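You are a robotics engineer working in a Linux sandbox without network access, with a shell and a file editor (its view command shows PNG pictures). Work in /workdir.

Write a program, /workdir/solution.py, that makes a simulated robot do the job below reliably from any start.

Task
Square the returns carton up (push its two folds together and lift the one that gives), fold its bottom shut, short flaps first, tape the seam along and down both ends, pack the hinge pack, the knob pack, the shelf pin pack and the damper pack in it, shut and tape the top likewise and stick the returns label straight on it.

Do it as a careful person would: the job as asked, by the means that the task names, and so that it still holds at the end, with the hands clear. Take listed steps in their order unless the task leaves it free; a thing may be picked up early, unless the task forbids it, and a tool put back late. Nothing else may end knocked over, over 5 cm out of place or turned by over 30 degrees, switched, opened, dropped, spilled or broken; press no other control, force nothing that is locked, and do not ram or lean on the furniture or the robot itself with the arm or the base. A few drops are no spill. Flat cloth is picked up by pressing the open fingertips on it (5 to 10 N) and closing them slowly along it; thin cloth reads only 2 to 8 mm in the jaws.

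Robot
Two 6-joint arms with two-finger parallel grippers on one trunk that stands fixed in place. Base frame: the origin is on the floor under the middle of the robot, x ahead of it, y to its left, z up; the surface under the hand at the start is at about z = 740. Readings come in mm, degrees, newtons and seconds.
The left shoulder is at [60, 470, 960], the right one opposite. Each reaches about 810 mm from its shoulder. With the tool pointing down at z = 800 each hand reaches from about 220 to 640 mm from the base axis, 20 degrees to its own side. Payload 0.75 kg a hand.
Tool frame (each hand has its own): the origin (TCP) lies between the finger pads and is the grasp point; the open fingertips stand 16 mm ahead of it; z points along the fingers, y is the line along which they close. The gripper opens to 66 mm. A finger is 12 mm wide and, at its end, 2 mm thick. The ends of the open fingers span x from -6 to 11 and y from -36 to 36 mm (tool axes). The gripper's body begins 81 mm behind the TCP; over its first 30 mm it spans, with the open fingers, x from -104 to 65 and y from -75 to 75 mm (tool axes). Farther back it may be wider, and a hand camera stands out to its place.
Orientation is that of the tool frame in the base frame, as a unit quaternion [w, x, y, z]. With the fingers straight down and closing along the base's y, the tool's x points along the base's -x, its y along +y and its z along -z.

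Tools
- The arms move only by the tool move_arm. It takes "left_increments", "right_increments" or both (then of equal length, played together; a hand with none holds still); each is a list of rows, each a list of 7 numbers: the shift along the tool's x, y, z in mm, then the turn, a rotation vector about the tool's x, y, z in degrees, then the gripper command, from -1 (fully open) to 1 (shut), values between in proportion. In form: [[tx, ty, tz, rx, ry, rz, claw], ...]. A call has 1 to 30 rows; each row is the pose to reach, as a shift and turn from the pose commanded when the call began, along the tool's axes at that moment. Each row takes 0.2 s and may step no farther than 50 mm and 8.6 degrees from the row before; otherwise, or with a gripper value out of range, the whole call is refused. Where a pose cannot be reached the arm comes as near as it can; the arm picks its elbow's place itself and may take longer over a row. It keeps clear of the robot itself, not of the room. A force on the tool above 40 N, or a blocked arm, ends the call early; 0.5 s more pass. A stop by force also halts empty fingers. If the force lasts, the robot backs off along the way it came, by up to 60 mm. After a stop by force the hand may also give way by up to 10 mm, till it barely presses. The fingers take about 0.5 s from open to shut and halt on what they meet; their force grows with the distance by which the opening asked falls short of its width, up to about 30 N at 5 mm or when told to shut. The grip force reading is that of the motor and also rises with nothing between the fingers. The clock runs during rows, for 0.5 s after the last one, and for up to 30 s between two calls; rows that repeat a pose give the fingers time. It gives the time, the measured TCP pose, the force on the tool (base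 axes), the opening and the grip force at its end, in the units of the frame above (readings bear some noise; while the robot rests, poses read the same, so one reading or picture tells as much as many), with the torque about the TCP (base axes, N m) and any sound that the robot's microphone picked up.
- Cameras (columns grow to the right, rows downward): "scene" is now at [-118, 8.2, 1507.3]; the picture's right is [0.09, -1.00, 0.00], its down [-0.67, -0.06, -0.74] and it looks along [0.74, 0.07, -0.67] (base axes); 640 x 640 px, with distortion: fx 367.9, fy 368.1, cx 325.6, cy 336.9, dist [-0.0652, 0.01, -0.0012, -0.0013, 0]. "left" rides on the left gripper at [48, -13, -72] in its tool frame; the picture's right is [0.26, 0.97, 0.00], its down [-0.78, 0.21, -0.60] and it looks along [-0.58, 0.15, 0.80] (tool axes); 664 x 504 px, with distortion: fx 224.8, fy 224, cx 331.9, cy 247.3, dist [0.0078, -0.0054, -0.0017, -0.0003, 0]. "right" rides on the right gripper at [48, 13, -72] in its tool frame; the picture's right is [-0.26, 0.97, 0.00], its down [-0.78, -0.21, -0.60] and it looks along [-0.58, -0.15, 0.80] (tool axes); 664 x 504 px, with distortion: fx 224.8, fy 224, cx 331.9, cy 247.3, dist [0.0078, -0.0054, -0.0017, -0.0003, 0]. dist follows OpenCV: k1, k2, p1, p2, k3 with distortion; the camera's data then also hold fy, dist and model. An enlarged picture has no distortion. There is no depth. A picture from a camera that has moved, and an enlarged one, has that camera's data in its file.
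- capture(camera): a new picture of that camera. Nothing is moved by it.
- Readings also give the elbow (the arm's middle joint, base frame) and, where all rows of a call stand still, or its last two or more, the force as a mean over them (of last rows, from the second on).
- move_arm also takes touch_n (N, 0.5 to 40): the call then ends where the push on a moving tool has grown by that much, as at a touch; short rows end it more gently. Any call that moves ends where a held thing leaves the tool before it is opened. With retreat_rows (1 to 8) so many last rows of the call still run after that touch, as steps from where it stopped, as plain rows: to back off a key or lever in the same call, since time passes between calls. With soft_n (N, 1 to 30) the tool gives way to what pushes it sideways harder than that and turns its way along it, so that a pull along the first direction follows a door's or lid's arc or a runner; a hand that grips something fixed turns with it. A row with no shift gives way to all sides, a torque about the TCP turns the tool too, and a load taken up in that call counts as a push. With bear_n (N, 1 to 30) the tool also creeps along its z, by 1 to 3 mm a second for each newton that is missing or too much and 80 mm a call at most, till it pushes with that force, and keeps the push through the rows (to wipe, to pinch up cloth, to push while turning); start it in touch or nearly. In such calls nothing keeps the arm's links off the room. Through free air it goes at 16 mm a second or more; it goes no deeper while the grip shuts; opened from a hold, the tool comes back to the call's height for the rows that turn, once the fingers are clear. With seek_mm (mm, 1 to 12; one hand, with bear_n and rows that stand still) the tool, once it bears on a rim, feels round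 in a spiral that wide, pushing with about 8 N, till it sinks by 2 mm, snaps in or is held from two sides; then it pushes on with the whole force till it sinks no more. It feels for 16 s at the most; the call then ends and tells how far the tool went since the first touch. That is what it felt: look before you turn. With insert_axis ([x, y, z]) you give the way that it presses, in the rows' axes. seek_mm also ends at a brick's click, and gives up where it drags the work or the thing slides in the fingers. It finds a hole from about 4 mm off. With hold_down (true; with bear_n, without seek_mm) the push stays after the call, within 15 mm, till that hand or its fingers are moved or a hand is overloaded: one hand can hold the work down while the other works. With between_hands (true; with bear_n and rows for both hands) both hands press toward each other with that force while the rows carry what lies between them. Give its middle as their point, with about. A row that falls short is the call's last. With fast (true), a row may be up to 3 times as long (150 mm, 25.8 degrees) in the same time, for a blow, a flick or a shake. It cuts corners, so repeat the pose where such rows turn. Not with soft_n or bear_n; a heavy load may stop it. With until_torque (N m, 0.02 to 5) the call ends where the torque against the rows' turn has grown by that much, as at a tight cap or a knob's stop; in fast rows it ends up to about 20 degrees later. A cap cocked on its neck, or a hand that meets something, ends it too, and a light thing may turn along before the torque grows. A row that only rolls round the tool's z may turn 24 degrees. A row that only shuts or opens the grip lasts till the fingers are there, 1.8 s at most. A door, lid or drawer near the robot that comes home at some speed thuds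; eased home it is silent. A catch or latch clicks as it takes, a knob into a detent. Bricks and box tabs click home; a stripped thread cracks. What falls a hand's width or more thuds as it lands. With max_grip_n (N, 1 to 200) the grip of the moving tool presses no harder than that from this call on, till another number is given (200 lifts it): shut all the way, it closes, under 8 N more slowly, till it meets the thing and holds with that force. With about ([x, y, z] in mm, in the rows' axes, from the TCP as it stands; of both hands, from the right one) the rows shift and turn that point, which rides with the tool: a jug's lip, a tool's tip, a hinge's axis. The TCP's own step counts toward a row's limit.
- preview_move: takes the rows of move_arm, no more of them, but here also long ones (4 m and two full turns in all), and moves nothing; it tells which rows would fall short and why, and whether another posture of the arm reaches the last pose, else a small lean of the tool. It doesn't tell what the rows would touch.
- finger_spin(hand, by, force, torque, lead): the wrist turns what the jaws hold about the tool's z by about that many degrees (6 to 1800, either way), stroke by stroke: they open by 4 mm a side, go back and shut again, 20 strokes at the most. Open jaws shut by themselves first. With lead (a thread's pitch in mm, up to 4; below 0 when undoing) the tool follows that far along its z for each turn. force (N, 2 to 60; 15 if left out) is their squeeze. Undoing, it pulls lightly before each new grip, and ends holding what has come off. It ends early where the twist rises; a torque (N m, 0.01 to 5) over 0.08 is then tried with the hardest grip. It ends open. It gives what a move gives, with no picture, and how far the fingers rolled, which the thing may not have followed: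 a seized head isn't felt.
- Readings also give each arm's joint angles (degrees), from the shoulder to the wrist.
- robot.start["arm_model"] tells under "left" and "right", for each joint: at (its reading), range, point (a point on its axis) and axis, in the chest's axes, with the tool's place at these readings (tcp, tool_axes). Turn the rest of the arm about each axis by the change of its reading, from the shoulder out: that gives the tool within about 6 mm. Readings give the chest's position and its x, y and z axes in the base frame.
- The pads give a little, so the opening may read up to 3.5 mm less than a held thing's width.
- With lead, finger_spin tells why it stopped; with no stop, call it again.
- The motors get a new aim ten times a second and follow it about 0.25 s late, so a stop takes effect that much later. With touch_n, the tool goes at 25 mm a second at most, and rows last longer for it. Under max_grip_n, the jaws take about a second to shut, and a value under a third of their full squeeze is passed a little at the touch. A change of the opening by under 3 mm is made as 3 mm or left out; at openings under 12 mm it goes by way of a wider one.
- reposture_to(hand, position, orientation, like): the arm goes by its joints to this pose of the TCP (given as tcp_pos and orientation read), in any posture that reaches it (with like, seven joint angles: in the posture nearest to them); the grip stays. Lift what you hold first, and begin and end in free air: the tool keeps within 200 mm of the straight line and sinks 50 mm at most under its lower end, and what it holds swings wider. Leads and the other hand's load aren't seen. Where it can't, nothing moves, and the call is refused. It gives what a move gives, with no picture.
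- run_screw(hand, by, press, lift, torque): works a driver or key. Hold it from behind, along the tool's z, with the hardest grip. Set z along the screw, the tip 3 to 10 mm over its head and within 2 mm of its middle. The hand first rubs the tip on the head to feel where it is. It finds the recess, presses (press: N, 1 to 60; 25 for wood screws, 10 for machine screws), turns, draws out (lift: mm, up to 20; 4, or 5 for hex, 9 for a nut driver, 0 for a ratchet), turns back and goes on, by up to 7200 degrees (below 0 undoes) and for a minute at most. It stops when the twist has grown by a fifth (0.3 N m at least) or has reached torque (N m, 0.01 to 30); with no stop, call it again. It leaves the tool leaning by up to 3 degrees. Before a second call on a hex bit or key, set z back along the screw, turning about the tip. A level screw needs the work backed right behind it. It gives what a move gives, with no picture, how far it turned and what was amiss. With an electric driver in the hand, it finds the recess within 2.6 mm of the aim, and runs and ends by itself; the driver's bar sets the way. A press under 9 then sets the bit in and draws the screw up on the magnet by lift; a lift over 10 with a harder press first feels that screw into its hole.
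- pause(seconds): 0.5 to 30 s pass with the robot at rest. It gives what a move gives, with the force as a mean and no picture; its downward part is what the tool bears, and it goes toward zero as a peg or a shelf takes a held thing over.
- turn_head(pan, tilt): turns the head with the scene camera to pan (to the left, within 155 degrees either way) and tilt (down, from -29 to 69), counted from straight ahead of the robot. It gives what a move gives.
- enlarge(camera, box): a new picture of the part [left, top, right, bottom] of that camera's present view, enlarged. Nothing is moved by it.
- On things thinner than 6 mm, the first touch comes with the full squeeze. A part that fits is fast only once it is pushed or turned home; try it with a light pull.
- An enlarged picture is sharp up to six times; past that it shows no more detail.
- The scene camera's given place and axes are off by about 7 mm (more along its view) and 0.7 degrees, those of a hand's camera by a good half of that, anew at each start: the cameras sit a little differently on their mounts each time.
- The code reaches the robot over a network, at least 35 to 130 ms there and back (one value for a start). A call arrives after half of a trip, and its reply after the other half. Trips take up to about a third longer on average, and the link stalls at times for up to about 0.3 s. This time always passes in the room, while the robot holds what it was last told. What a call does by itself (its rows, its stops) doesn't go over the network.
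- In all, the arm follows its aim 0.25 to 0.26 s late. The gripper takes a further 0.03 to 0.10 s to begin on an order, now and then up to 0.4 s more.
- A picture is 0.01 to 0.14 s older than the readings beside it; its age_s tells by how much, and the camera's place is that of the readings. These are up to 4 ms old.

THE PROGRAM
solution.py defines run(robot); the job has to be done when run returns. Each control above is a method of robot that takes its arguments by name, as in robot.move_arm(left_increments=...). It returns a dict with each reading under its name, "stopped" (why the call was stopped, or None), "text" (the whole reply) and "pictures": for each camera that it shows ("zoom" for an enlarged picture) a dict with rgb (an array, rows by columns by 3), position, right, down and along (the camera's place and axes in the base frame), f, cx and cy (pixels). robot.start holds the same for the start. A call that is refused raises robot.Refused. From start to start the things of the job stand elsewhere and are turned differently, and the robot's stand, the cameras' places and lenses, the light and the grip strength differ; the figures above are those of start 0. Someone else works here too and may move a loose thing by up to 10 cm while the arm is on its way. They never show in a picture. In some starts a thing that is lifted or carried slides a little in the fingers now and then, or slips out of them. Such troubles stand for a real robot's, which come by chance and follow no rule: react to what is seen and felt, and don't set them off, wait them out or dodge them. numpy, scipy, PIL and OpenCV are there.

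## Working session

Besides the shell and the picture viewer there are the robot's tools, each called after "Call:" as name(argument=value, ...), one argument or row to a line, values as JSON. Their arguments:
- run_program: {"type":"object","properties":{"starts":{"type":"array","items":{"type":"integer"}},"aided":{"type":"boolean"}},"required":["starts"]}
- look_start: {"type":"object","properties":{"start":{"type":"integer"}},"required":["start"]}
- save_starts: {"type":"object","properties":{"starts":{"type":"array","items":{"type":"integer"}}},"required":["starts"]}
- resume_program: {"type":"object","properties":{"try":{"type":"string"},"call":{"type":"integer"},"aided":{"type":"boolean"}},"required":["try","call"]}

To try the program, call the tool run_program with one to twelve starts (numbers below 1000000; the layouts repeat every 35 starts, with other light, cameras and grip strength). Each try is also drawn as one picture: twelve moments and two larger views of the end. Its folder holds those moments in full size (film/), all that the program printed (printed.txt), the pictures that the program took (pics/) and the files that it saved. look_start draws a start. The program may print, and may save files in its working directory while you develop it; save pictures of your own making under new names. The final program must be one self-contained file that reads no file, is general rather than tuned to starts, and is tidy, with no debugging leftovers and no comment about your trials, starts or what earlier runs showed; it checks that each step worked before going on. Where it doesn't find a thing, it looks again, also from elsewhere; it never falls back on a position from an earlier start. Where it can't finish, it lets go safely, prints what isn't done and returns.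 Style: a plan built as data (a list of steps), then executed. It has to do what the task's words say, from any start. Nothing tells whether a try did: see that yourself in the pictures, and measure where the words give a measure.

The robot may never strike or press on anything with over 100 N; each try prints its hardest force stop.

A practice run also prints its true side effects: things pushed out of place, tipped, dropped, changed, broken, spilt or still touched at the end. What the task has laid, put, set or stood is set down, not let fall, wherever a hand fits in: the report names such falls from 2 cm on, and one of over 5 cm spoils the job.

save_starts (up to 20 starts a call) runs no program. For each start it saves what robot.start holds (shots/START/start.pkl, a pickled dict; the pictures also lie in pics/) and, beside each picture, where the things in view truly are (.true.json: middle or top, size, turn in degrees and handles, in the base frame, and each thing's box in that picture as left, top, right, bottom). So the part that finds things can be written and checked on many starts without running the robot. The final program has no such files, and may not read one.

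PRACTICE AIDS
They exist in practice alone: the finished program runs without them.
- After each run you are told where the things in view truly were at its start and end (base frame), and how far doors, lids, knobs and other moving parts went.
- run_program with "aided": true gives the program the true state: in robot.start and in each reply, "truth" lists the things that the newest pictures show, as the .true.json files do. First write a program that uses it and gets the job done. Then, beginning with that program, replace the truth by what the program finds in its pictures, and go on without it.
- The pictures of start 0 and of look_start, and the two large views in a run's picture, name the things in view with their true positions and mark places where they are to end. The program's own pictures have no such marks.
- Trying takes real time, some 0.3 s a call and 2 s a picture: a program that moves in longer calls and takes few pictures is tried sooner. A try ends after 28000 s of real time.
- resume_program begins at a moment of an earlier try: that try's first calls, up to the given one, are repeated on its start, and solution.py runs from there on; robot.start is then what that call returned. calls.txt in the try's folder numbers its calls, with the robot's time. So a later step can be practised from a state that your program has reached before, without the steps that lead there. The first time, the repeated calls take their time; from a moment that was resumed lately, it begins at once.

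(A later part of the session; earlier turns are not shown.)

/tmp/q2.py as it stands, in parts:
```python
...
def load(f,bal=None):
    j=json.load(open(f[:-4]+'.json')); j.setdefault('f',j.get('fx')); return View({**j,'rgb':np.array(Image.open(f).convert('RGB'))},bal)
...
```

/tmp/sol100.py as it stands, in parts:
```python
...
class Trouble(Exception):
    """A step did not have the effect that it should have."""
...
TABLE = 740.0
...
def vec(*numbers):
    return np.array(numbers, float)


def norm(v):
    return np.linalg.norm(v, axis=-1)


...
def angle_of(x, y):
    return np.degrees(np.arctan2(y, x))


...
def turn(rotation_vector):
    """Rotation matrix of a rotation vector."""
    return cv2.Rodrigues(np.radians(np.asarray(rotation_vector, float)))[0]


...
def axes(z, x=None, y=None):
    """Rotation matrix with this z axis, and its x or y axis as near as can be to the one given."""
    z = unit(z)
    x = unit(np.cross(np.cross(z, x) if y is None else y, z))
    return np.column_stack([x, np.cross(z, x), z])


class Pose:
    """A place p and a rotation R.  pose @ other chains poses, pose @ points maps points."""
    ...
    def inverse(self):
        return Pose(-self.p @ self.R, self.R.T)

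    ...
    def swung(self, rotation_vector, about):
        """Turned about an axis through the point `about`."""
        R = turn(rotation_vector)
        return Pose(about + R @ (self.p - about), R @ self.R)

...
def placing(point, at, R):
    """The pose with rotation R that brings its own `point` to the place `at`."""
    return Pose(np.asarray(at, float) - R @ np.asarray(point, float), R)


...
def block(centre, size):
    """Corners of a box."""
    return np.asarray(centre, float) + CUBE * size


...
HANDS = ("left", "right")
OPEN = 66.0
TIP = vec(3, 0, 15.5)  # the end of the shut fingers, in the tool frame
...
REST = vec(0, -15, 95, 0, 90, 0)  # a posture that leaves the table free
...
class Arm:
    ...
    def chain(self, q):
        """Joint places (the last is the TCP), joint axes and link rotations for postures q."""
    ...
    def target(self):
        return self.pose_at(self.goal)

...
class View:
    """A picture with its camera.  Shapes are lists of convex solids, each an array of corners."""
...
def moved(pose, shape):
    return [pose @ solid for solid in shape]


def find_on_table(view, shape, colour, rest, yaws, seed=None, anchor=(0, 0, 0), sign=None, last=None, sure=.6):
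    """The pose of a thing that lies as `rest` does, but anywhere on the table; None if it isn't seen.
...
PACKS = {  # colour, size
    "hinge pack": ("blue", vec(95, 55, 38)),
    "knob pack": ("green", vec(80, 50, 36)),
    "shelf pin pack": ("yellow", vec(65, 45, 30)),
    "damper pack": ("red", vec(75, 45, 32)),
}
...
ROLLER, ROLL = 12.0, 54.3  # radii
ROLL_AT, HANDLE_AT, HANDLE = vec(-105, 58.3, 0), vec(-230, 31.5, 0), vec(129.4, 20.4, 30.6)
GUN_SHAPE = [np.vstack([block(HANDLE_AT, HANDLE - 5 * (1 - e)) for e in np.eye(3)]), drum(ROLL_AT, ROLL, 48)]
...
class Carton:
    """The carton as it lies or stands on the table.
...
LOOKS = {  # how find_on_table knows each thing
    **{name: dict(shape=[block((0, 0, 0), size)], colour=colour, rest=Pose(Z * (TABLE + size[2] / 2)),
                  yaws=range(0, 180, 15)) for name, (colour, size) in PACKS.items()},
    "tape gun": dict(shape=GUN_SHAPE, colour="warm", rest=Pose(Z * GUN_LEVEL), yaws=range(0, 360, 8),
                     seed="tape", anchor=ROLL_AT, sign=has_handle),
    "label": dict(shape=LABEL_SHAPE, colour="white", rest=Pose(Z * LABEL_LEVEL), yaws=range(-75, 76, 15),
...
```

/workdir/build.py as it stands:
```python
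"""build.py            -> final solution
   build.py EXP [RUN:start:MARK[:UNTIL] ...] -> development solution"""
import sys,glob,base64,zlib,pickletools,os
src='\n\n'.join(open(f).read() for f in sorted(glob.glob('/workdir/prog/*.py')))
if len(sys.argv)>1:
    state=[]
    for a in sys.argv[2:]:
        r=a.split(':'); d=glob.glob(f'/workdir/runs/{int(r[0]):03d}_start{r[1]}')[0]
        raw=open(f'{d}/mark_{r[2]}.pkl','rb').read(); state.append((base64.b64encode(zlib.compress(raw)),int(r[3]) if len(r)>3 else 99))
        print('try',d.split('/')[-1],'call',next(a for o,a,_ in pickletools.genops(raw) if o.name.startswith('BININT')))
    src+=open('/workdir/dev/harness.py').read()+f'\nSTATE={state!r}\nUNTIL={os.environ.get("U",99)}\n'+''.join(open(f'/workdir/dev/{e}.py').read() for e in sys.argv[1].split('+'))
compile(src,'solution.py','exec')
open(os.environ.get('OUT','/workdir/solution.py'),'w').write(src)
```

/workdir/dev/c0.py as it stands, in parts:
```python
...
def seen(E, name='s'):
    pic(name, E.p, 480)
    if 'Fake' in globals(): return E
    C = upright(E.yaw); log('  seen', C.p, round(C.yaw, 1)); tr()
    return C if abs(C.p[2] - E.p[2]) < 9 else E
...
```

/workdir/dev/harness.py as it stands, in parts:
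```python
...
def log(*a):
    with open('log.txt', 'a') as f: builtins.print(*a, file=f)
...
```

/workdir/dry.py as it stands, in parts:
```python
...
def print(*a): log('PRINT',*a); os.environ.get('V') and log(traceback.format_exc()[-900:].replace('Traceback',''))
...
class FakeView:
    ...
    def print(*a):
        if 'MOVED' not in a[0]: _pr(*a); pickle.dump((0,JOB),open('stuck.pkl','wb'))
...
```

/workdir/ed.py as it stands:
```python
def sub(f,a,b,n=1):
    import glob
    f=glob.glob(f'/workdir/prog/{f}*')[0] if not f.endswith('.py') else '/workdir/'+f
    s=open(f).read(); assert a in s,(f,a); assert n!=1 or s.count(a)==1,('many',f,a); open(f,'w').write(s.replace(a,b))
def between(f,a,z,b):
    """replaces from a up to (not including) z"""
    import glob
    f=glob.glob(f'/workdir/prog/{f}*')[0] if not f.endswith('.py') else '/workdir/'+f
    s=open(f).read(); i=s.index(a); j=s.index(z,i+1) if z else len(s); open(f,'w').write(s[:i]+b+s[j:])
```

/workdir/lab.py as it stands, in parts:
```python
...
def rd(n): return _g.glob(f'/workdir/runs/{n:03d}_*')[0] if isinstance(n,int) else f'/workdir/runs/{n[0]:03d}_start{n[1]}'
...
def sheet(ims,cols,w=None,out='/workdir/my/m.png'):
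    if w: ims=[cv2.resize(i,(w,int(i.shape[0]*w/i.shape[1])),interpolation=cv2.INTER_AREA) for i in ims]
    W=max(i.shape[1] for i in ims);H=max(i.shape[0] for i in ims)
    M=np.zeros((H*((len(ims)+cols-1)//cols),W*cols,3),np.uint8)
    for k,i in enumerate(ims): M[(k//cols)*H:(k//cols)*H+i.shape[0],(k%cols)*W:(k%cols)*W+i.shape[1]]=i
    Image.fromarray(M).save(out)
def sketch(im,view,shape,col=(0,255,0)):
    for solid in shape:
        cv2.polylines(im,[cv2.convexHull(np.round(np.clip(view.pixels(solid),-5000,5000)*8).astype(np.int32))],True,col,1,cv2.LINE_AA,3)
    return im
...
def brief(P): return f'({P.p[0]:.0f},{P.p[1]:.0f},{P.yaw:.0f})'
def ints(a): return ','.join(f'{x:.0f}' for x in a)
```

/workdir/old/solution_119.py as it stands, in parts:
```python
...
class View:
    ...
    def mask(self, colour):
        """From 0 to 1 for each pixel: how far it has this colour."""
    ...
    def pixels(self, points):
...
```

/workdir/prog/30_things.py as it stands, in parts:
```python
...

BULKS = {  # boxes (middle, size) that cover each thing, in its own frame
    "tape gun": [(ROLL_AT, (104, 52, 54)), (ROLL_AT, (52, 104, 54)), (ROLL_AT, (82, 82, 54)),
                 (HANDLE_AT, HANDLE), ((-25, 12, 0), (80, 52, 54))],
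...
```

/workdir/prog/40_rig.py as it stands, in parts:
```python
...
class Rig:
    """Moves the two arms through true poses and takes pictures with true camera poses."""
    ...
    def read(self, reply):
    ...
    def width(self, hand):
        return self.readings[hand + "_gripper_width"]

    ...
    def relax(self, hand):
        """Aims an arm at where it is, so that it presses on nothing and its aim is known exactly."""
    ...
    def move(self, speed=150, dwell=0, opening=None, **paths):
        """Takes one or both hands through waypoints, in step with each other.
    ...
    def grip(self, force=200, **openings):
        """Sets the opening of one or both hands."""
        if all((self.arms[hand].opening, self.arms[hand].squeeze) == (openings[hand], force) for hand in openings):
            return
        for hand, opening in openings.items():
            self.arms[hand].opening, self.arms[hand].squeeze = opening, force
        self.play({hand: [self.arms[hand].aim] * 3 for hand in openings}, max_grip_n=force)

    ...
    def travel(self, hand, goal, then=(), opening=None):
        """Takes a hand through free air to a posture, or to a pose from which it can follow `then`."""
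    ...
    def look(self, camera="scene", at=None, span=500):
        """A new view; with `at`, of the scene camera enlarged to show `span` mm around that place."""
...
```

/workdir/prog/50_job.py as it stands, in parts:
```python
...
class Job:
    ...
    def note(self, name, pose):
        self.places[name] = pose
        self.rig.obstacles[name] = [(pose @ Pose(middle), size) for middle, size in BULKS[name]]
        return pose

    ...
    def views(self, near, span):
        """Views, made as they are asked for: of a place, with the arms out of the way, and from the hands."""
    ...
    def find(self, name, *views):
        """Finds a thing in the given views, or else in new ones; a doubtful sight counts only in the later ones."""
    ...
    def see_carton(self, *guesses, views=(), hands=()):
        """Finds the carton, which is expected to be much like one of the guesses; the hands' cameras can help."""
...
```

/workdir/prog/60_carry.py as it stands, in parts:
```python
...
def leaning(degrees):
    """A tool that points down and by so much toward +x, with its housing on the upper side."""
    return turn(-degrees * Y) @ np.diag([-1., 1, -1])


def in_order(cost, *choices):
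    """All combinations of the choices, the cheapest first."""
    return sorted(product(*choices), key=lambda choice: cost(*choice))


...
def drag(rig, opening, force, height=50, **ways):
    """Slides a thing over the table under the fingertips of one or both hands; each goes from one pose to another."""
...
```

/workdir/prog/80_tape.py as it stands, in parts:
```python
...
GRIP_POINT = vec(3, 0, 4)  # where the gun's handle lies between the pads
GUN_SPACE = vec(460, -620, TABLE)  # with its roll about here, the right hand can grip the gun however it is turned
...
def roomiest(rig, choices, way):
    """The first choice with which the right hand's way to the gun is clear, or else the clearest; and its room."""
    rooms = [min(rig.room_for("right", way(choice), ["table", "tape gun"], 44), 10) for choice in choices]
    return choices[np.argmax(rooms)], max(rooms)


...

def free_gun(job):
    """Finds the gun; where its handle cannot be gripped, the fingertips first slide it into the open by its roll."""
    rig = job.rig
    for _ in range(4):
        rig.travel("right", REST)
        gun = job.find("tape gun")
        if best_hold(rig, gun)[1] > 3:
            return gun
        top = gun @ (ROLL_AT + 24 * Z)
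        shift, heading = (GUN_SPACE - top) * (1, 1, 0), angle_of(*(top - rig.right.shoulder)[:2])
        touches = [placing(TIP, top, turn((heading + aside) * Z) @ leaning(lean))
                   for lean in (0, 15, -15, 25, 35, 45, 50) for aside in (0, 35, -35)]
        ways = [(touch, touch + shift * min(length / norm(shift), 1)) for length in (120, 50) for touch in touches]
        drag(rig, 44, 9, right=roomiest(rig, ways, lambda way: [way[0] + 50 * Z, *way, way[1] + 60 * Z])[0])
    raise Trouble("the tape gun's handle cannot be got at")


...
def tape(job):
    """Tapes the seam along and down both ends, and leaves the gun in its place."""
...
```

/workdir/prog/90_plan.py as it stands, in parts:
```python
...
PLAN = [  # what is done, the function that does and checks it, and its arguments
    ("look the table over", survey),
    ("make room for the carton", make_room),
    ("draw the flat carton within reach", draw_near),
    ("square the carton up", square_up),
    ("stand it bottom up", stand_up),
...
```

```bash
cd /workdir && python3 - <<'E'
from ed import *
sub('30',"""
BULKS = {""","""STANDING_GUN = [  # how it knows a gun that stands on its roll, either way up; its plate may hide half of the roll
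    dict(LOOKS["tape gun"], shape=[GUN_SHAPE[0], GUN_SHAPE[1][GUN_SHAPE[1][:, 1] > hidden]],
         rest=placing(ROLL_AT, Z * (TABLE + ROLL), turn(90 * X) @ turn(pitch * Z)))
    for pitch in (3, 158) for hidden in (0, 55)]

BULKS = {""")
sub('80','''def free_gun(job):
    """Finds the gun; where its handle cannot be gripped, the fingertips first slide it into the open by its roll."""
    rig = job.rig
    for _ in range(4):
        rig.travel("right", REST)
        gun = job.find("tape gun")
''','''def reaching(rig, point):
    """Poses with the right hand's fingertips at a point, the plainest first."""
    heading = angle_of(*(point - rig.right.shoulder)[:2])
    return [placing(TIP, point, turn((heading + aside) * Z) @ leaning(lean))
            for lean in (0, 15, -15, 25, 35, 45, 50) for aside in (0, 35, -35)]


def tip_gun_over(job):
    """Looks for a gun that has come to stand on its roll, and pushes it back over on to its plate."""
    rig = job.rig
    sights = (find_on_table(view, **looks, sure=sure)
              for view in job.views(GUN_SPACE, 640) for sure in (.75, .6) for looks in STANDING_GUN)
    gun = next(filter(None, sights), None)
    if not gun:
        raise Trouble("the tape gun is nowhere to be seen")
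    job.note("tape gun", gun)
    top, side = gun @ ROLL_AT + 35 * Z, gun.R[:, 2]
    if min((top - 83 * side - job.gun_home @ ROLL_AT)[:2]) < -180:
        raise Trouble("the tape gun stands where it might fall off the table")
    ways = [[touch + 65 * side + 60 * Z, touch + 65 * side, touch - 55 * side, touch - 55 * side + 60 * Z]
            for touch in reaching(rig, top)]
    way = roomiest(rig, ways, list)[0]
    rig.travel("right", way[0], way[1:], opening=0)
    rig.move(speed=40, right=way[1:])


def free_gun(job):
    """Finds the gun; where its handle cannot be gripped, the fingertips first slide it into the open by its roll."""
    rig = job.rig
    for _ in range(4):
        rig.travel("right", REST)
        try:
            gun = job.find("tape gun")
        except Trouble:
            tip_gun_over(job)
            continue
''')
between('80',"        shift, heading = (GUN_SPACE - top)","        drag(rig, 44, 9","""        shift = (GUN_SPACE - top) * (1, 1, 0)
        ways = [(touch, touch + shift * min(length / norm(shift), 1))
                for length in (120, 50) for touch in reaching(rig, top)]
""")
E
cat > /tmp/t.py <<'E'
exec(open('/workdir/lab.py').read())
import time
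d='/workdir/runs/119_start343/pics/'
def V(n,b=None):
    p=json.load(open(d+n+'.json')); p['rgb']=np.array(Image.open(d+n+'.png').convert('RGB')); return View(p,b)
w=V('006_scene'); ims=[]
for n in ('287_zoom','290_zoom','292_zoom','286_zoom'):
    v=V(n,w.balance); im=np.ascontiguousarray(np.array(Image.open(d+n+'.png').convert('RGB')))
    for k,L in enumerate(STANDING_GUN):
        r=[(s,find_on_table(v,**L,sure=s)) for s in (.85,.8,.75,.7,.65,.6)]; r=[(s,P) for s,P in r if P]
        if r: s,P=r[0]; print(n,k,s,(P@vec(-141.5,50,0)).round(),round(P.yaw),P.R[:,2].round(2)); sketch(im,v,moved(P,L['shape']),[(0,255,0),(0,0,255),(255,255,0),(255,0,255)][k])
    ims.append(im)
sheet(ims[:3],3,420)
E
python3 /tmp/t.py
```

```text
287_zoom 1 0.6 [ 495. -736.  784.] 28 [ 0.5 -0.9  0. ]
290_zoom 1 0.65 [ 489. -732.  784.] 32 [ 0.5 -0.8  0. ]
292_zoom 1 0.6 [ 493. -736.  784.] 29 [ 0.5 -0.9  0. ]
```

View /workdir/my/m.png

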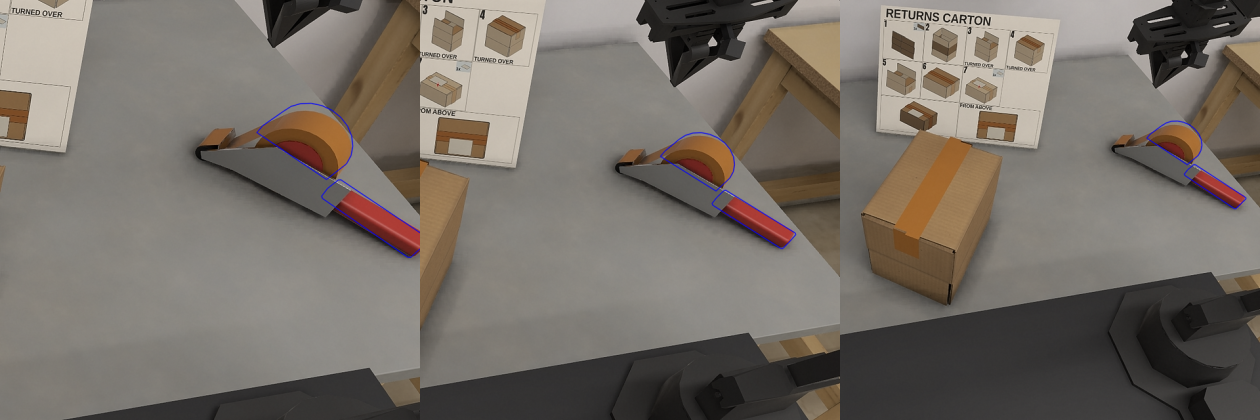

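```bash
cd /workdir && U=1 python3 build.py p && cat > dev/r343.py <<'E'
_exp = experiment
def gun_truth():
    g = SPY.truth['red tape gun']; log(f'   #{SPY.n} TRUE', g['centre'], g['yaw'], g['tilt'], g['handles'])
def prepare(job, rig):
    SPY.n = 245
    rig.right.opening = 0; rig.left.opening = 0
    job.gun_home = job.places['tape gun']; log('home', brief(job.gun_home @ Pose(ROLL_AT)))
    for h in HANDS: rig.relax(h)
    job.see_carton(Carton(Pose((389, -137, 876), turn(-35 * Z)), 88, vec(90, 90, 90, 90), 0))
    for n in PACKS: job.find(n); job.parked.add(n)
_tip = tip_gun_over
def tip_gun_over(job):
    gun_truth()
    try: _tip(job)
    finally:
        P = job.places['tape gun']; log('   seen', ints(P @ vec(-141.5, 50, 0)), ints(P @ vec(-235, 32, 0)), P.R[2].round(2))
        job.rig.look(at=GUN_SPACE, span=640); gun_truth()
def experiment(job, rig):
    prepare(job, rig)
    job.again = True; tape(job); gun_truth()
    job.step = [t for t, *_ in PLAN].index('tape the bottom') + 1
    pickle.dump((SPY.n, JOB), open('mark_home.pkl', 'wb'))
E
```

```text
(no output)
```

Call:
resume_program(
  try="119_start343",
  call=2,
  aided=true,
)

```text
start 343: the program ran to its end; ended at 88 s after 40 calls; force stops 0; side effects: none; picture: runs/120_start343/film.png
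truly, at the start (base frame, mm): returns carton middle [381.0, -181.0, 742.0], turned -98.0 degrees; hinge pack middle [318.0, 40.0, 759.0], turned -96.0 degrees; returns carton inside top [337.0, -175.0, 828.0], turned -98.0 degrees; knob pack middle [310.0, 256.0, 758.0], turned -170.0 degrees; shelf pin pack middle [402.0, 102.0, 755.0], turned 119.0 degrees; damper pack middle [421.0, 275.0, 756.0], turned 84.0 degrees; returns label middle [545.0, 149.0, 815.0], turned -90.0 degrees; label feeder middle [571.0, 149.0, 777.0], turned -90.0 degrees; returns carton left bottom flap middle [297.0, -135.0, 749.0], turned to 0.0 degrees (shut 90.0, open 0.0); returns carton front bottom flap middle [288.0, -169.0, 742.0], turned to 0.0 degrees (shut 90.0, open 0.0); returns carton left wall middle [386.0, -146.0, 749.0], turned to 2.0 degrees (shut 90.0, open 0.0); returns carton left top flap middle [475.0, -158.0, 749.0], turned to 0.0 degrees (shut 90.0, open 0.0); returns carton back bottom flap middle [266.0, -337.0, 752.0], turned to 0.0 degrees (shut 90.0, open 0.0); returns carton front top flap middle [474.0, -194.0, 742.0], turned to 0.0 degrees (shut 90.0, open 0.0); returns carton back wall middle [359.0, -350.0, 752.0], turned to 178.0 degrees (shut 90.0, open 0.0); returns carton back top flap middle [452.0, -362.0, 752.0], turned to 0.0 degrees (shut 90.0, open 0.0)
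truly, at the end (base frame, mm): returns carton middle [381.0, -181.0, 742.0], turned -98.0 degrees; hinge pack middle [318.0, 40.0, 759.0], turned -96.0 degrees; returns carton inside top [337.0, -175.0, 828.0], turned -98.0 degrees; knob pack middle [310.0, 256.0, 758.0], turned -170.0 degrees; shelf pin pack middle [402.0, 102.0, 755.0], turned 119.0 degrees; damper pack middle [421.0, 275.0, 756.0], turned 84.0 degrees; returns label middle [545.0, 149.0, 815.0], turned -90.0 degrees; red tape gun middle [424.0, -576.0, 769.0], turned 10.0 degrees; returns carton back wall middle [359.0, -350.0, 752.0], turned to 178.0 degrees (shut 90.0, open 0.0); returns carton back top flap middle [452.0, -362.0, 752.0], turned to 0.0 degrees (shut 90.0, open 0.0); returns carton right bottom flap middle [265.0, -373.0, 745.0], turned to -0.0 degrees (shut 90.0, open 0.0); returns carton back bottom flap middle [266.0, -337.0, 752.0], turned to 0.0 degrees (shut 90.0, open 0.0)
truly, parts that move: returns carton left bottom flap turns from 90 (shut) to 0 (open) degrees: 0 at the start, 0 to 0 on the way, 0 at the end; returns carton front bottom flap turns from 90 (shut) to 0 (open) degrees: 0 at the start, 0 to 0 on the way, 0 at the end; returns carton left wall turns from 90 (shut) to 0 (open) degrees: 2 at the start, 2 to 2 on the way, 2 at the end; returns carton left top flap turns from 90 (shut) to 0 (open) degrees: 0 at the start, 0 to 0 on the way, 0 at the end; returns carton back bottom flap turns from 90 (shut) to 0 (open) degrees: 0 at the start, 0 to 0 on the way, 0 at the end; returns carton front top flap turns from 90 (shut) to 0 (open) degrees: 0 at the start, 0 to 0 on the way, 0 at the end; returns carton back wall turns from 90 (shut) to 0 (open) degrees: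 178 at the start, 178 to 178 on the way, 178 at the end; returns carton back top flap turns from 90 (shut) to 0 (open) degrees: 0 at the start, 0 to 0 on the way, 0 at the end
```

```bash
cd /workdir && python3 build.py p+r343 120:343:1
```

```text
try 120_start343 call 40
```

Call:
resume_program(
  try="119_start343",
  call=245,
  aided=true,
)

```text
start 343: the program ran to its end; ended at 1012 s after 202 calls; force stops 0; side effects: none; picture: runs/121_start343/film.png
truly, at the start (base frame, mm): returns carton middle [381.0, -181.0, 742.0], turned -98.0 degrees; hinge pack middle [318.0, 40.0, 759.0], turned -96.0 degrees; returns carton inside top [337.0, -175.0, 828.0], turned -98.0 degrees; knob pack middle [310.0, 256.0, 758.0], turned -170.0 degrees; shelf pin pack middle [402.0, 102.0, 755.0], turned 119.0 degrees; damper pack middle [421.0, 275.0, 756.0], turned 84.0 degrees; returns label middle [545.0, 149.0, 815.0], turned -90.0 degrees; label feeder middle [571.0, 149.0, 777.0], turned -90.0 degrees; returns carton left bottom flap middle [297.0, -135.0, 749.0], turned to 0.0 degrees (shut 90.0, open 0.0); returns carton front bottom flap middle [288.0, -169.0, 742.0], turned to 0.0 degrees (shut 90.0, open 0.0); returns carton left wall middle [386.0, -146.0, 749.0], turned to 2.0 degrees (shut 90.0, open 0.0); returns carton left top flap middle [475.0, -158.0, 749.0], turned to 0.0 degrees (shut 90.0, open 0.0); returns carton back bottom flap middle [266.0, -337.0, 752.0], turned to 0.0 degrees (shut 90.0, open 0.0); returns carton front top flap middle [474.0, -194.0, 742.0], turned to 0.0 degrees (shut 90.0, open 0.0); returns carton back wall middle [359.0, -350.0, 752.0], turned to 178.0 degrees (shut 90.0, open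 0.0); returns carton back top flap middle [452.0, -362.0, 752.0], turned to 0.0 degrees (shut 90.0, open 0.0)
truly, at the end (base frame, mm): returns carton middle [339.0, -209.0, 876.0], turned -35.0 degrees; hinge pack middle [344.0, 182.0, 759.0], turned -180.0 degrees; returns carton inside top [389.0, -137.0, 921.0], turned -35.0 degrees; knob pack middle [307.0, 291.0, 758.0], turned -169.0 degrees; shelf pin pack middle [510.0, 300.0, 755.0], turned -90.0 degrees; damper pack middle [421.0, 275.0, 756.0], turned 84.0 degrees; returns label middle [545.0, 149.0, 815.0], turned -90.0 degrees; returns carton left bottom flap middle [326.0, -96.0, 923.0], turned to 90.0 degrees (shut 90.0, open 0.0); returns carton front bottom flap middle [364.0, -173.0, 927.0], turned to 90.2 degrees (shut 90.0, open 0.0); returns carton back bottom flap middle [419.0, -105.0, 927.0], turned to 90.3 degrees (shut 90.0, open 0.0); returns carton left wall middle [291.0, -70.0, 876.0], turned to 87.7 degrees (shut 90.0, open 0.0); returns carton right bottom flap middle [457.0, -183.0, 923.0], turned to 90.0 degrees (shut 90.0, open 0.0); returns carton back wall middle [444.0, -70.0, 876.0], turned to 92.3 degrees (shut 90.0, open 0.0); returns carton left top flap middle [291.0, -70.0, 787.0], turned to -0.0 degrees (shut 90.0, open 0.0); returns carton right wall middle [492.0, -209.0, 876.0], turned to 87.7 degrees (shut 90.0, open 0.0); returns carton front top flap middle [340.0, -208.0, 783.0], turned to 0.9 degrees (shut 90.0, open 0.0)
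truly, parts that move: returns carton left bottom flap turns from 90 (shut) to 0 (open) degrees: 0 at the start, 0 to 106 on the way, 90 at the end; returns carton front bottom flap turns from 90 (shut) to 0 (open) degrees: 0 at the start, -1.2 to 90.3 on the way, 90.2 at the end; returns carton left wall turns from 90 (shut) to 0 (open) degrees: 2 at the start, 2 to 117.9 on the way, 87.7 at the end; returns carton left top flap turns from 90 (shut) to 0 (open) degrees: 0 at the start, 0 to 0 on the way, -0 at the end; returns carton back bottom flap turns from 90 (shut) to 0 (open) degrees: 0 at the start, -1.4 to 90.3 on the way, 90.3 at the end; returns carton front top flap turns from 90 (shut) to 0 (open) degrees: 0 at the start, -3.6 to 13.5 on the way, 0.9 at the end; returns carton back wall turns from 90 (shut) to 0 (open) degrees: 178 at the start, 62.1 to 178 on the way, 92.3 at the end; returns carton back top flap turns from 90 (shut) to 0 (open) degrees: 0 at the start, -8.4 to 6 on the way, 0.2 at the end
```

```bash
cd /workdir && head -50 runs/121_start343/log.txt | cut -c1-200; ls runs/121_start343/pics | grep png | sed 's/.png//' | head -60 | tr '\n' ' '
```

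```text
home (460,-558,10)
  #248 carton (392,-138,-34) c88 [90,90,90,90] err(0.2,1.6,0.3) c88 [90,90,90,90]
  #249 hinge pack (342,185,1) err(-2.1,3.3,0.7)
  #250 knob pack (304,294,11) err(-3.3,3.5,0.4)
  #251 shelf pin pack (509,306,90) err(-1.4,5.7,0.2)
  #252 damper pack (419,280,84) err(-2.1,4.9,-0.1)
  #253 carton (392,-138,-34) c88 [90,90,89,90] err(0.2,1.7,0.3) c88 [90,90,90,90]
   #292 TRUE [488.0, -760.0, 786.0] 38.0 90 [[416.0, -816.0, 758.0]]
    !! #295 right near tape gun: -17
   seen 500,-763,784 420,-809,761 [0.1 1.  0. ]
   #297 TRUE [447.0, -720.0, 786.0] 58.0 90 [[399.0, -797.0, 758.0]]
   #333 TRUE [447.0, -720.0, 786.0] 58.0 90 [[399.0, -797.0, 758.0]]
    !! #336 right near tape gun: -17
   seen 451,-720,784 396,-795,761 [0.1 1.  0. ]
   #338 TRUE [387.0, -691.0, 786.0] 81.0 90 [[374.0, -781.0, 758.0]]
   #374 TRUE [387.0, -691.0, 786.0] 81.0 90 [[374.0, -781.0, 758.0]]
    !! #377 right near tape gun: -17
   seen 391,-694,784 372,-784,761 [0.1 1.  0. ]
   #379 TRUE [319.0, -689.0, 786.0] 105.0 90 [[343.0, -776.0, 758.0]]
   #415 TRUE [319.0, -689.0, 786.0] 105.0 90 [[343.0, -776.0, 758.0]]
   seen 313,-623,784 329,-714,761 [0.1 1.  0. ]
   #446 TRUE [319.0, -689.0, 786.0] 105.0 90 [[343.0, -776.0, 758.0]]
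Traceback (most recent call last):
  File "solution.py", line 1771, in free_gun
    gun = job.find("tape gun")
  File "solution.py", line 2330, in find
    P = _find(s, name, *views); Q = true_place(name, SPY.truth)
  File "solution.py", line 1001, in find
    raise Trouble(f"the {name} is nowhere to be seen")
sol.Trouble: the tape gun is nowhere to be seen

During handling of the above exception, another exception occurred:

Traceback (most recent call last):
  File "solution.py", line 2275, in run
    try: experiment(JOB, RIG)
         ~~~~~~~~~~^^^^^^^^^^
  File "solution.py", line 2397, in experiment
    job.again = True; tape(job); gun_truth()
                      ~~~~^^^^^
  File "solution.py", line 1949, in tape
    see_gun(job)
    ~~~~~~~^^^^^
  File "solution.py", line 1787, in see_gun
    rig, gun = job.rig, free_gun(job)
                        ~~~~~~~~^^^^^
  File "solution.py", line 1773, in free_gun
    tip_gun_over(job)
    ~~~~~~~~~~~~^^^^^
  File "solution.py", line 2391, in tip_gun_over
289_zoom 290_zoom 291_zoom 292_zoom 293_zoom 294_zoom 296_right 299_zoom 301_zoom 302_zoom 303_zoom 306_left 308_left 310_left 312_left 314_left 318_left 323_right 326_right 329_right 331_right 333_right 335_right 337_zoom 341_zoom 344_zoom 345_zoom 346_zoom 347_zoom 350_left 352_left 354_left 356_left 358_left 362_left 367_right 370_right 372_right 374_right 377_right 379_right 381_zoom 385_zoom 387_zoom 388_zoom 389_zoom 390_zoom 393_left 396_left 398_left 400_left 402_left 405_left 410_right 414_right 416_right 418_right 420_right 422_right 424_zoom 
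```

```bash
cd /workdir && cp old/prog_119/80_tape.py prog/80_tape.py && python3 - <<'E'
from ed import *
sub('80','''def free_gun(job):
    """Finds the gun; where its handle cannot be gripped, the fingertips first slide it into the open by its roll."""
    rig = job.rig
    for _ in range(4):
        rig.travel("right", REST)
        gun = job.find("tape gun")
''','''def find_standing_gun(job, *views):
    for view in chain(views, job.views(GUN_SPACE, 640)):
        for sure, looks in product((.8, .7, .6), STANDING_GUN):
            gun = find_on_table(view, **looks, sure=sure)
            if gun:
                return gun
    raise Trouble("the tape gun is nowhere to be seen")


def tipping(gun, choice):
    """The right hand's way: over a standing gun, on to its roll, with it into the open, over, and clear again."""
    flip, heading, tilt = choice
    roll, side = gun @ ROLL_AT, turn(heading * Z) @ gun.R[:, 2]
    shift = (GUN_SPACE + 60 * side - roll) * (1, 1, 0) + 5 * Z
    grasp = placing(GRIP_POINT, roll + 32 * Z, axes(-Z, y=flip * gun.R[:, 2]))
    turns = [grasp.swung(share * heading * Z, roll) + shift for share in (0, .5, 1)]
    tilts = [turns[-1].swung(share * tilt * np.cross(side, Z), GUN_SPACE + 31 * side) for share in (.3, .65, 1)]
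    return [grasp + 90 * Z, grasp, *turns, *tilts, tilts[-1] @ Pose(-70 * Z)]


def lay_gun_flat(job):
    """Takes a gun that has come to stand on its narrow side by the roll, and lays it on its plate again."""
    rig, gun = job.rig, find_standing_gun(job)
    choices = in_order(lambda flip, heading, tilt: abs(heading) - 20 * tilt, (1, -1), range(-180, 181, 30), (70, 55))
    for _ in range(4):
        way = tipping(gun, roomiest(rig, choices, partial(tipping, gun))[0])
        if norm(way[0].p - rig.right.target.p) < 12:
            break
        rig.travel("right", way[0], way[1:], opening=OPEN)
        gun = find_standing_gun(job, rig.look("right"))
    else:
        raise Trouble("the tape gun is not where it seems to be")
    rig.travel("right", way[0], way[1:], opening=OPEN)
    rig.move(speed=60, dwell=1, right=way[1])
    rig.grip(right=0)
    if rig.width("right") < 40:
        raise Trouble("the right hand has missed the tape gun's roll")
    rig.move(speed=80, right=way[2:-1])
    rig.grip(right=OPEN)
    rig.move(speed=40, right=way[-1])


def free_gun(job):
    """Finds the gun; where its handle cannot be gripped, the fingertips first slide it into the open by its roll."""
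    rig = job.rig
    for _ in range(4):
        rig.travel("right", REST)
        try:
            gun = job.find("tape gun")
        except Trouble:
            lay_gun_flat(job)
            continue
''')
between('dev/r343.py','_tip = ','def experiment','''_fs = find_standing_gun
def find_standing_gun(job, *v):
    n = SPY.n; P = _fs(job, *v); gun_truth(); log('   seen after', SPY.n - n, ints(P @ vec(-141.5, 50, 0)), ints(P @ vec(-235, 32, 0)), P.R[2].round(2)); return P
_lay = lay_gun_flat
def lay_gun_flat(job):
    _m = Rig.move
    def m(s, *a, **k):
        _m(s, *a, **k)
        if sys._getframe(1).f_code.co_name == 'lay_gun_flat': log('   w', s.width('right'), 'F', s.readings['right_ft_force'], s.heard[-40:]); gun_truth(); s.look(at=GUN_SPACE, span=640)
    Rig.move = m
    try: _lay(job)
    finally: Rig.move = _m
''')
E
sed -n '/^def in_order/,/^def pack_op/p' prog/60_carry.py; python3 build.py p+r343 120:343:1
```

```text
def in_order(cost, *choices):
    """All combinations of the choices, the cheapest first."""
    return sorted(product(*choices), key=lambda choice: cost(*choice))


def pack_opening(name):
try 120_start343 call 40
```

Call:
resume_program(
  try="119_start343",
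  call=245,
  aided=true,
)

```text
start 343: the program ran to its end; ended at 651 s after 56 calls; force stops 1, the hardest at 42 N; side effects: returns gun is still touched; picture: runs/122_start343/film.png
truly, at the start (base frame, mm): returns carton middle [381.0, -181.0, 742.0], turned -98.0 degrees; hinge pack middle [318.0, 40.0, 759.0], turned -96.0 degrees; returns carton inside top [337.0, -175.0, 828.0], turned -98.0 degrees; knob pack middle [310.0, 256.0, 758.0], turned -170.0 degrees; shelf pin pack middle [402.0, 102.0, 755.0], turned 119.0 degrees; damper pack middle [421.0, 275.0, 756.0], turned 84.0 degrees; returns label middle [545.0, 149.0, 815.0], turned -90.0 degrees; label feeder middle [571.0, 149.0, 777.0], turned -90.0 degrees; returns carton left bottom flap middle [297.0, -135.0, 749.0], turned to 0.0 degrees (shut 90.0, open 0.0); returns carton front bottom flap middle [288.0, -169.0, 742.0], turned to 0.0 degrees (shut 90.0, open 0.0); returns carton left wall middle [386.0, -146.0, 749.0], turned to 2.0 degrees (shut 90.0, open 0.0); returns carton left top flap middle [475.0, -158.0, 749.0], turned to 0.0 degrees (shut 90.0, open 0.0); returns carton back bottom flap middle [266.0, -337.0, 752.0], turned to 0.0 degrees (shut 90.0, open 0.0); returns carton front top flap middle [474.0, -194.0, 742.0], turned to 0.0 degrees (shut 90.0, open 0.0); returns carton back wall middle [359.0, -350.0, 752.0], turned to 178.0 degrees (shut 90.0, open 0.0); returns carton back top flap middle [452.0, -362.0, 752.0], turned to 0.0 degrees (shut 90.0, open 0.0)
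truly, at the end (base frame, mm): returns carton middle [339.0, -209.0, 876.0], turned -35.0 degrees; hinge pack middle [344.0, 182.0, 759.0], turned -180.0 degrees; returns carton inside top [389.0, -137.0, 921.0], turned -35.0 degrees; knob pack middle [307.0, 291.0, 758.0], turned -169.0 degrees; shelf pin pack middle [510.0, 300.0, 755.0], turned -90.0 degrees; damper pack middle [421.0, 275.0, 756.0], turned 84.0 degrees; returns label middle [545.0, 149.0, 815.0], turned -90.0 degrees; red tape gun middle [496.0, -768.0, 786.0], turned 35.0 degrees
truly, parts that move: returns carton left bottom flap turns from 90 (shut) to 0 (open) degrees: 0 at the start, 0 to 90 on the way, 90 at the end; returns carton front bottom flap turns from 90 (shut) to 0 (open) degrees: 0 at the start, 0 to 90.2 on the way, 90.2 at the end; returns carton left wall turns from 90 (shut) to 0 (open) degrees: 2 at the start, 2 to 87.7 on the way, 87.7 at the end; returns carton left top flap turns from 90 (shut) to 0 (open) degrees: 0 at the start, 0 to 0 on the way, -0 at the end; returns carton back bottom flap turns from 90 (shut) to 0 (open) degrees: 0 at the start, 0 to 90.3 on the way, 90.3 at the end; returns carton front top flap turns from 90 (shut) to 0 (open) degrees: 0 at the start, 0 to 0.9 on the way, 0.9 at the end; returns carton back wall turns from 90 (shut) to 0 (open) degrees: 178 at the start, 92.3 to 178 on the way, 92.3 at the end; returns carton back top flap turns from 90 (shut) to 0 (open) degrees: 0 at the start, 0 to 0.2 on the way, 0.2 at the end
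```

```bash
cd /workdir && tail -n +8 runs/122_start343/log.txt | head -45 | cut -c1-170; ls runs/122_start343/pics | grep png | sed 's/.png//' | head -60 | tr '\n' ' '
```

```text
   #293 TRUE [488.0, -760.0, 786.0] 38.0 90 [[416.0, -816.0, 758.0]]
   seen after 1 496,-761,784 418,-809,761 [0.1 1.  0. ]
   #296 TRUE [488.0, -760.0, 786.0] 38.0 90 [[416.0, -816.0, 758.0]]
   seen after 1 499,-763,784 419,-809,761 [0.1 1.  0. ]
#298 move_arm: stopped in row 11 (right hand): the force on the tool passed its limit at 42 N (the readings are from after the stop); the commanded pose is now the measur
  ~~~~^^^^^
  File "solution.py", line 1966, in tape
    see_gun(job)
    ~~~~~~~^^^^^
  File "solution.py", line 1804, in see_gun
    rig, gun = job.rig, free_gun(job)
                        ~~~~~~~~^^^^^
  File "solution.py", line 1789, in free_gun
    lay_gun_flat(job)
    ~~~~~~~~~~~~^^^^^
  File "solution.py", line 2415, in lay_gun_flat
    try: _lay(job)
         ~~~~^^^^^
  File "solution.py", line 1772, in lay_gun_flat
    rig.move(speed=60, dwell=1, right=way[1])
    ~~~~~~~~^^^^^^^^^^^^^^^^^^^^^^^^^^^^^^^^^
  File "solution.py", line 2412, in m
    _m(s, *a, **k)
    ~~^^^^^^^^^^^^
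  File "solution.py", line 2379, in mv
    h0 = len(s.heard); _mv(s, *a, **k); g = SPY.truth.get('red tape gun')
                       ~~~^^^^^^^^^^^^
  File "solution.py", line 2279, in _checked_move
    out = _move(s, *a, **k); (c, r), (d, e) = *[a.balls(a.goal, None, NOTHING if a.load and not a.load[0] else None) for a in (s.left, s.right)],
  File "solution.py", line 771, in move
    self.play({hand: aims + aims[-1:] * dwell * (k == calls - 1) for hand, aims in rows.items()}, opening)
    ~~~~~~~~~^^^^^^^^^^^^^^^^^^^^^^^^^^^^^^^^^^^^^^^^^^^^^^^^^^^^^^^^^^^^^^^^^^^^^^^^^^^^^^^^^^^^^^^^^^^^^
  File "solution.py", line 742, in play
    raise Trouble(f"a move ended early ({reply['stopped']})")
sol.Trouble: a move ended early (stopped in row 11 (right hand): the force on the tool passed its limit at 42 N (the readings are from after the stop); the commanded pose

    T | retcar [ 339 -209  876] y-35 t90
290_zoom 291_zoom 292_zoom 293_zoom 294_zoom 295_zoom 297_right 299_zoom 301_zoom 302_zoom 303_zoom 307_left 309_left 311_left 313_left 315_left 318_left 324_right 327_right 329_right 331_right 333_right 336_right 338_zoom 340_right 341_zoom 346_scene 
```

```bash
cd /workdir && cat > /tmp/s.py <<'E'
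exec(open('/workdir/lab.py').read())
def views(run):
    with open(rd(run)+'/views.pkl','rb') as f:
        while True:
            try: n,cam,p,pose,arms,T=pickle.load(f)
            except EOFError: return
            g=T.get('red tape gun')
            if g:
                def mk(p=p,pose=pose):
                    v=View({**p,'rgb':cv2.imdecode(p['rgb'],1)},p['balance']); v.pose=pose; return v
                yield n,cam,mk,g
def true_pose(g,p=6.2): return placing(vec(-141.5,50,0),g['centre'],turn(g['yaw']*Z)@turn(90*X)@turn(p*Z))
E
cat > /tmp/t.py <<'E'
exec(open('/tmp/s.py').read())
ims=[]
for run,ns in ((122,(293,296)),(121,(334,375,416))):
    for n,cam,mk,g in views(run):
        if n in ns:
            v=mk(); P=true_pose(g); im=np.ascontiguousarray(v.rgb).copy()
            if im.dtype!=np.uint8: im=(np.clip(im,0,1)*255).astype(np.uint8)
            c=cv2.findContours((v.mask('warm')>.5).astype(np.uint8),cv2.RETR_LIST,cv2.CHAIN_APPROX_NONE)[0]; cv2.drawContours(im,c,-1,(255,255,0),1)
            sketch(im,v,moved(P,GUN_SHAPE)); u=v.pixels(P@vec(-141,50,0)).astype(int).ravel(); r=190
            im=cv2.copyMakeBorder(im,r,r,r,r,0); ims.append(im[u[1]:u[1]+2*r,u[0]:u[0]+2*r])
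sheet(ims,3)
E
python3 /tmp/t.py; sed -n 422,447p old/solution_119.py
```

```text
    def match(self, shape, colour, reach, step=6):
        """A shape's outline points, moved to the nearest edge of the colour; hidden ones are left out."""
        ends, share, pixel, normal = self.outline(shape, step)
        if not len(pixel):
            return ends, share, pixel, normal
        offsets = np.arange(-reach - 3, reach + 4.)
        line = pixel[:, None] + normal[:, None] * offsets[:, None]
        inside = self.sample(self.mask(colour), line)
        hidden = self.sample(self.mask("dark"), line + 4 * normal[:, None], 1.0)
        edge = (inside[:, 1:-6] > .5) & (inside[:, 3:-4] >= .5) & (inside[:, 4:-3] < .5) & (inside[:, 7:] < .5)
        row, column = np.arange(len(pixel)), np.argmin(np.where(edge, np.abs(offsets[3:-4] + .5), 1e9), axis=1)
        good = edge[row, column] & ((hidden[row, column + 3] < .3) | (colour == "white"))
        before, after = inside[row, column + 3], inside[row, column + 4]
        offset = offsets[column + 3] + (before - .5) / np.maximum(before - after, 1e-3)
        return ends[good], share[good], (pixel + normal * offset[:, None])[good], normal[good]

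    def misfit(self, shape, match):
        """Distances in pixels between a shape's outline and the edges matched to it."""
        ends, share, pixel, normal = match
        corners = np.vstack(shape)
        return ((self.pixels(corners[ends[:, 0]] * (1 - share) + corners[ends[:, 1]] * share) - pixel) * normal).sum(1)

    def agreement(self, shape, colour):
        """From 0 to 1: how well a shape covers the patch of its colour, as far as the arms don't hide it."""
        inside = self.silhouette(shape)
        reach = int(np.sqrt(inside.sum()) / 4) + 1
```

View /workdir/my/m.png

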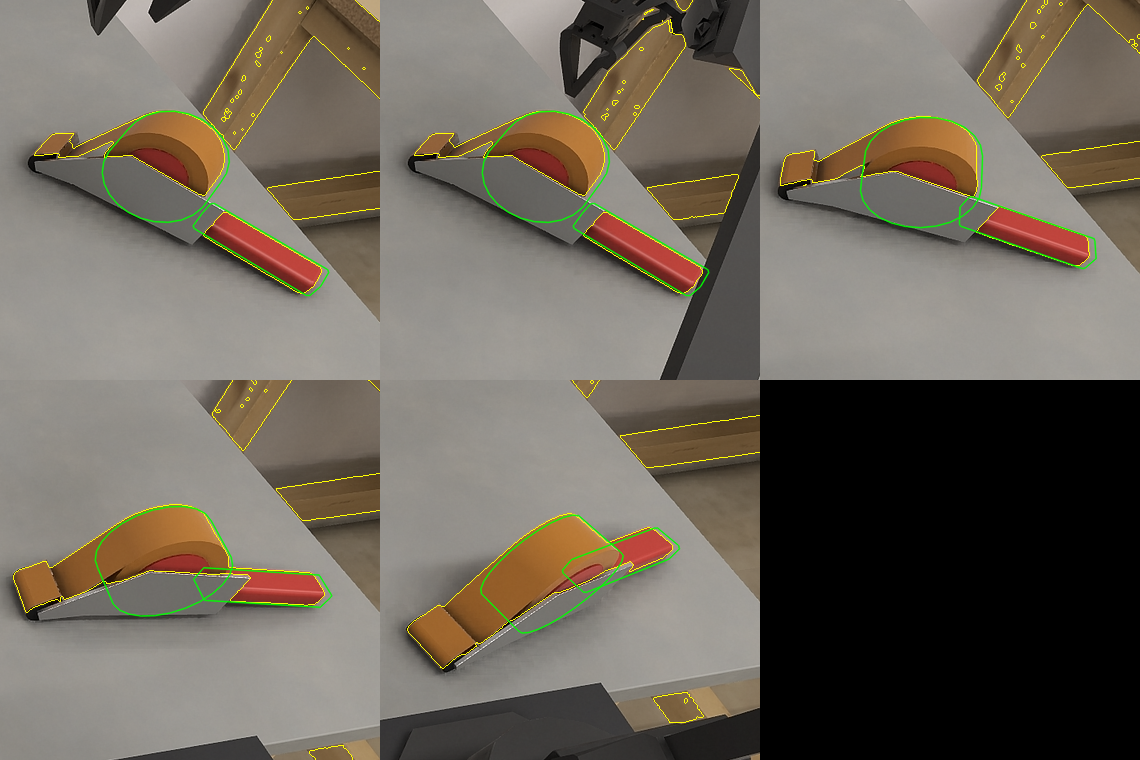

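```bash
cd /workdir && python3 - <<'E'
from ed import *
between('30',"STANDING_GUN = [","\nBULKS","""STANDING_GUN = [  # how it knows a gun on its narrow side, whose free tape shows and whose plate may hide half the roll
    dict(LOOKS["tape gun"], rest=placing(ROLL_AT, Z * (TABLE + 58), turn(90 * X) @ turn(6 * Z)), anchor=(-90, 65, 0),
         shape=[GUN_SHAPE[0], block((-10, 19, 0), (26, 14, 48)),
                np.vstack([GUN_SHAPE[1][GUN_SHAPE[1][:, 1] > hidden], (-24, 20, -24), (-24, 20, 24)])])
    for hidden in (55, 0)]
""")
E
cat > /tmp/t.py <<'E'
exec(open('/tmp/s.py').read())
ims=[]; seen=set()
for run in (122,121):
    for n,cam,mk,g in views(run):
        if cam=='left': continue
        v=mk(); P=true_pose(g); u=v.pixels(P@np.array([(-141,50,0),(-250,30,0),(0,0,0)])); H,W=v.value.shape
        key=(cam,g['yaw'],*(u[0]//25))
        if key in seen or u.min()<0 or u[:,0].max()>W or u[:,1].max()>H: continue
        seen.add(key); out=None
        for s,(k,L) in product((.8,.7,.6),enumerate(STANDING_GUN)):
            Q=find_on_table(v,**L,sure=s)
            if Q: out=(s,k,(P.inverse@Q@ROLL_AT-ROLL_AT).round().tolist(),round(Q.yaw-P.yaw)); break
        print(run,n,cam,g['yaw'],out)
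        if cam=='right':
            im=np.ascontiguousarray(v.rgb).copy()
            if im.dtype!=np.uint8: im=(np.clip(im,0,1)*255).astype(np.uint8)
            ims.append(sketch(im,v,moved(P,STANDING_GUN[0]['shape'])))
sheet(ims[:3],3,400)
E
python3 /tmp/t.py
```

```text
122 257 scene 38.0 None
122 259 scene 38.0 None
122 261 scene 38.0 None
122 293 scene 38.0 None
122 301 scene 35.0 (0.6, 0, [-3.0, 0.0, 32.0], -16)
121 297 scene 58.0 (0.7, 0, [4.0, -1.0, 0.0], 0)
121 299 scene 58.0 (0.7, 0, [4.0, -1.0, 0.0], 0)
121 300 scene 58.0 (0.7, 0, [4.0, -1.0, 0.0], 0)
121 302 scene 58.0 (0.7, 0, [4.0, -1.0, 0.0], 0)
121 338 scene 81.0 (0.7, 0, [2.0, -0.0, 2.0], 0)
121 340 scene 81.0 (0.7, 0, [2.0, -0.0, 2.0], 0)
121 341 scene 81.0 (0.7, 0, [2.0, -0.0, 2.0], 0)
121 343 scene 81.0 (0.7, 0, [3.0, -0.0, 2.0], 0)
121 379 scene 105.0 None
121 381 scene 105.0 None
121 382 scene 105.0 None
121 384 scene 105.0 None
121 417 scene 105.0 NoneTraceback (most recent call last):
  File "/tmp/t.py", line 18, in <module>
    sheet(ims[:3],3,400)
    ~~~~~^^^^^^^^^^^^^^^
  File "<string>", line 16, in sheet
ValueError: max() iterable argument is empty
```

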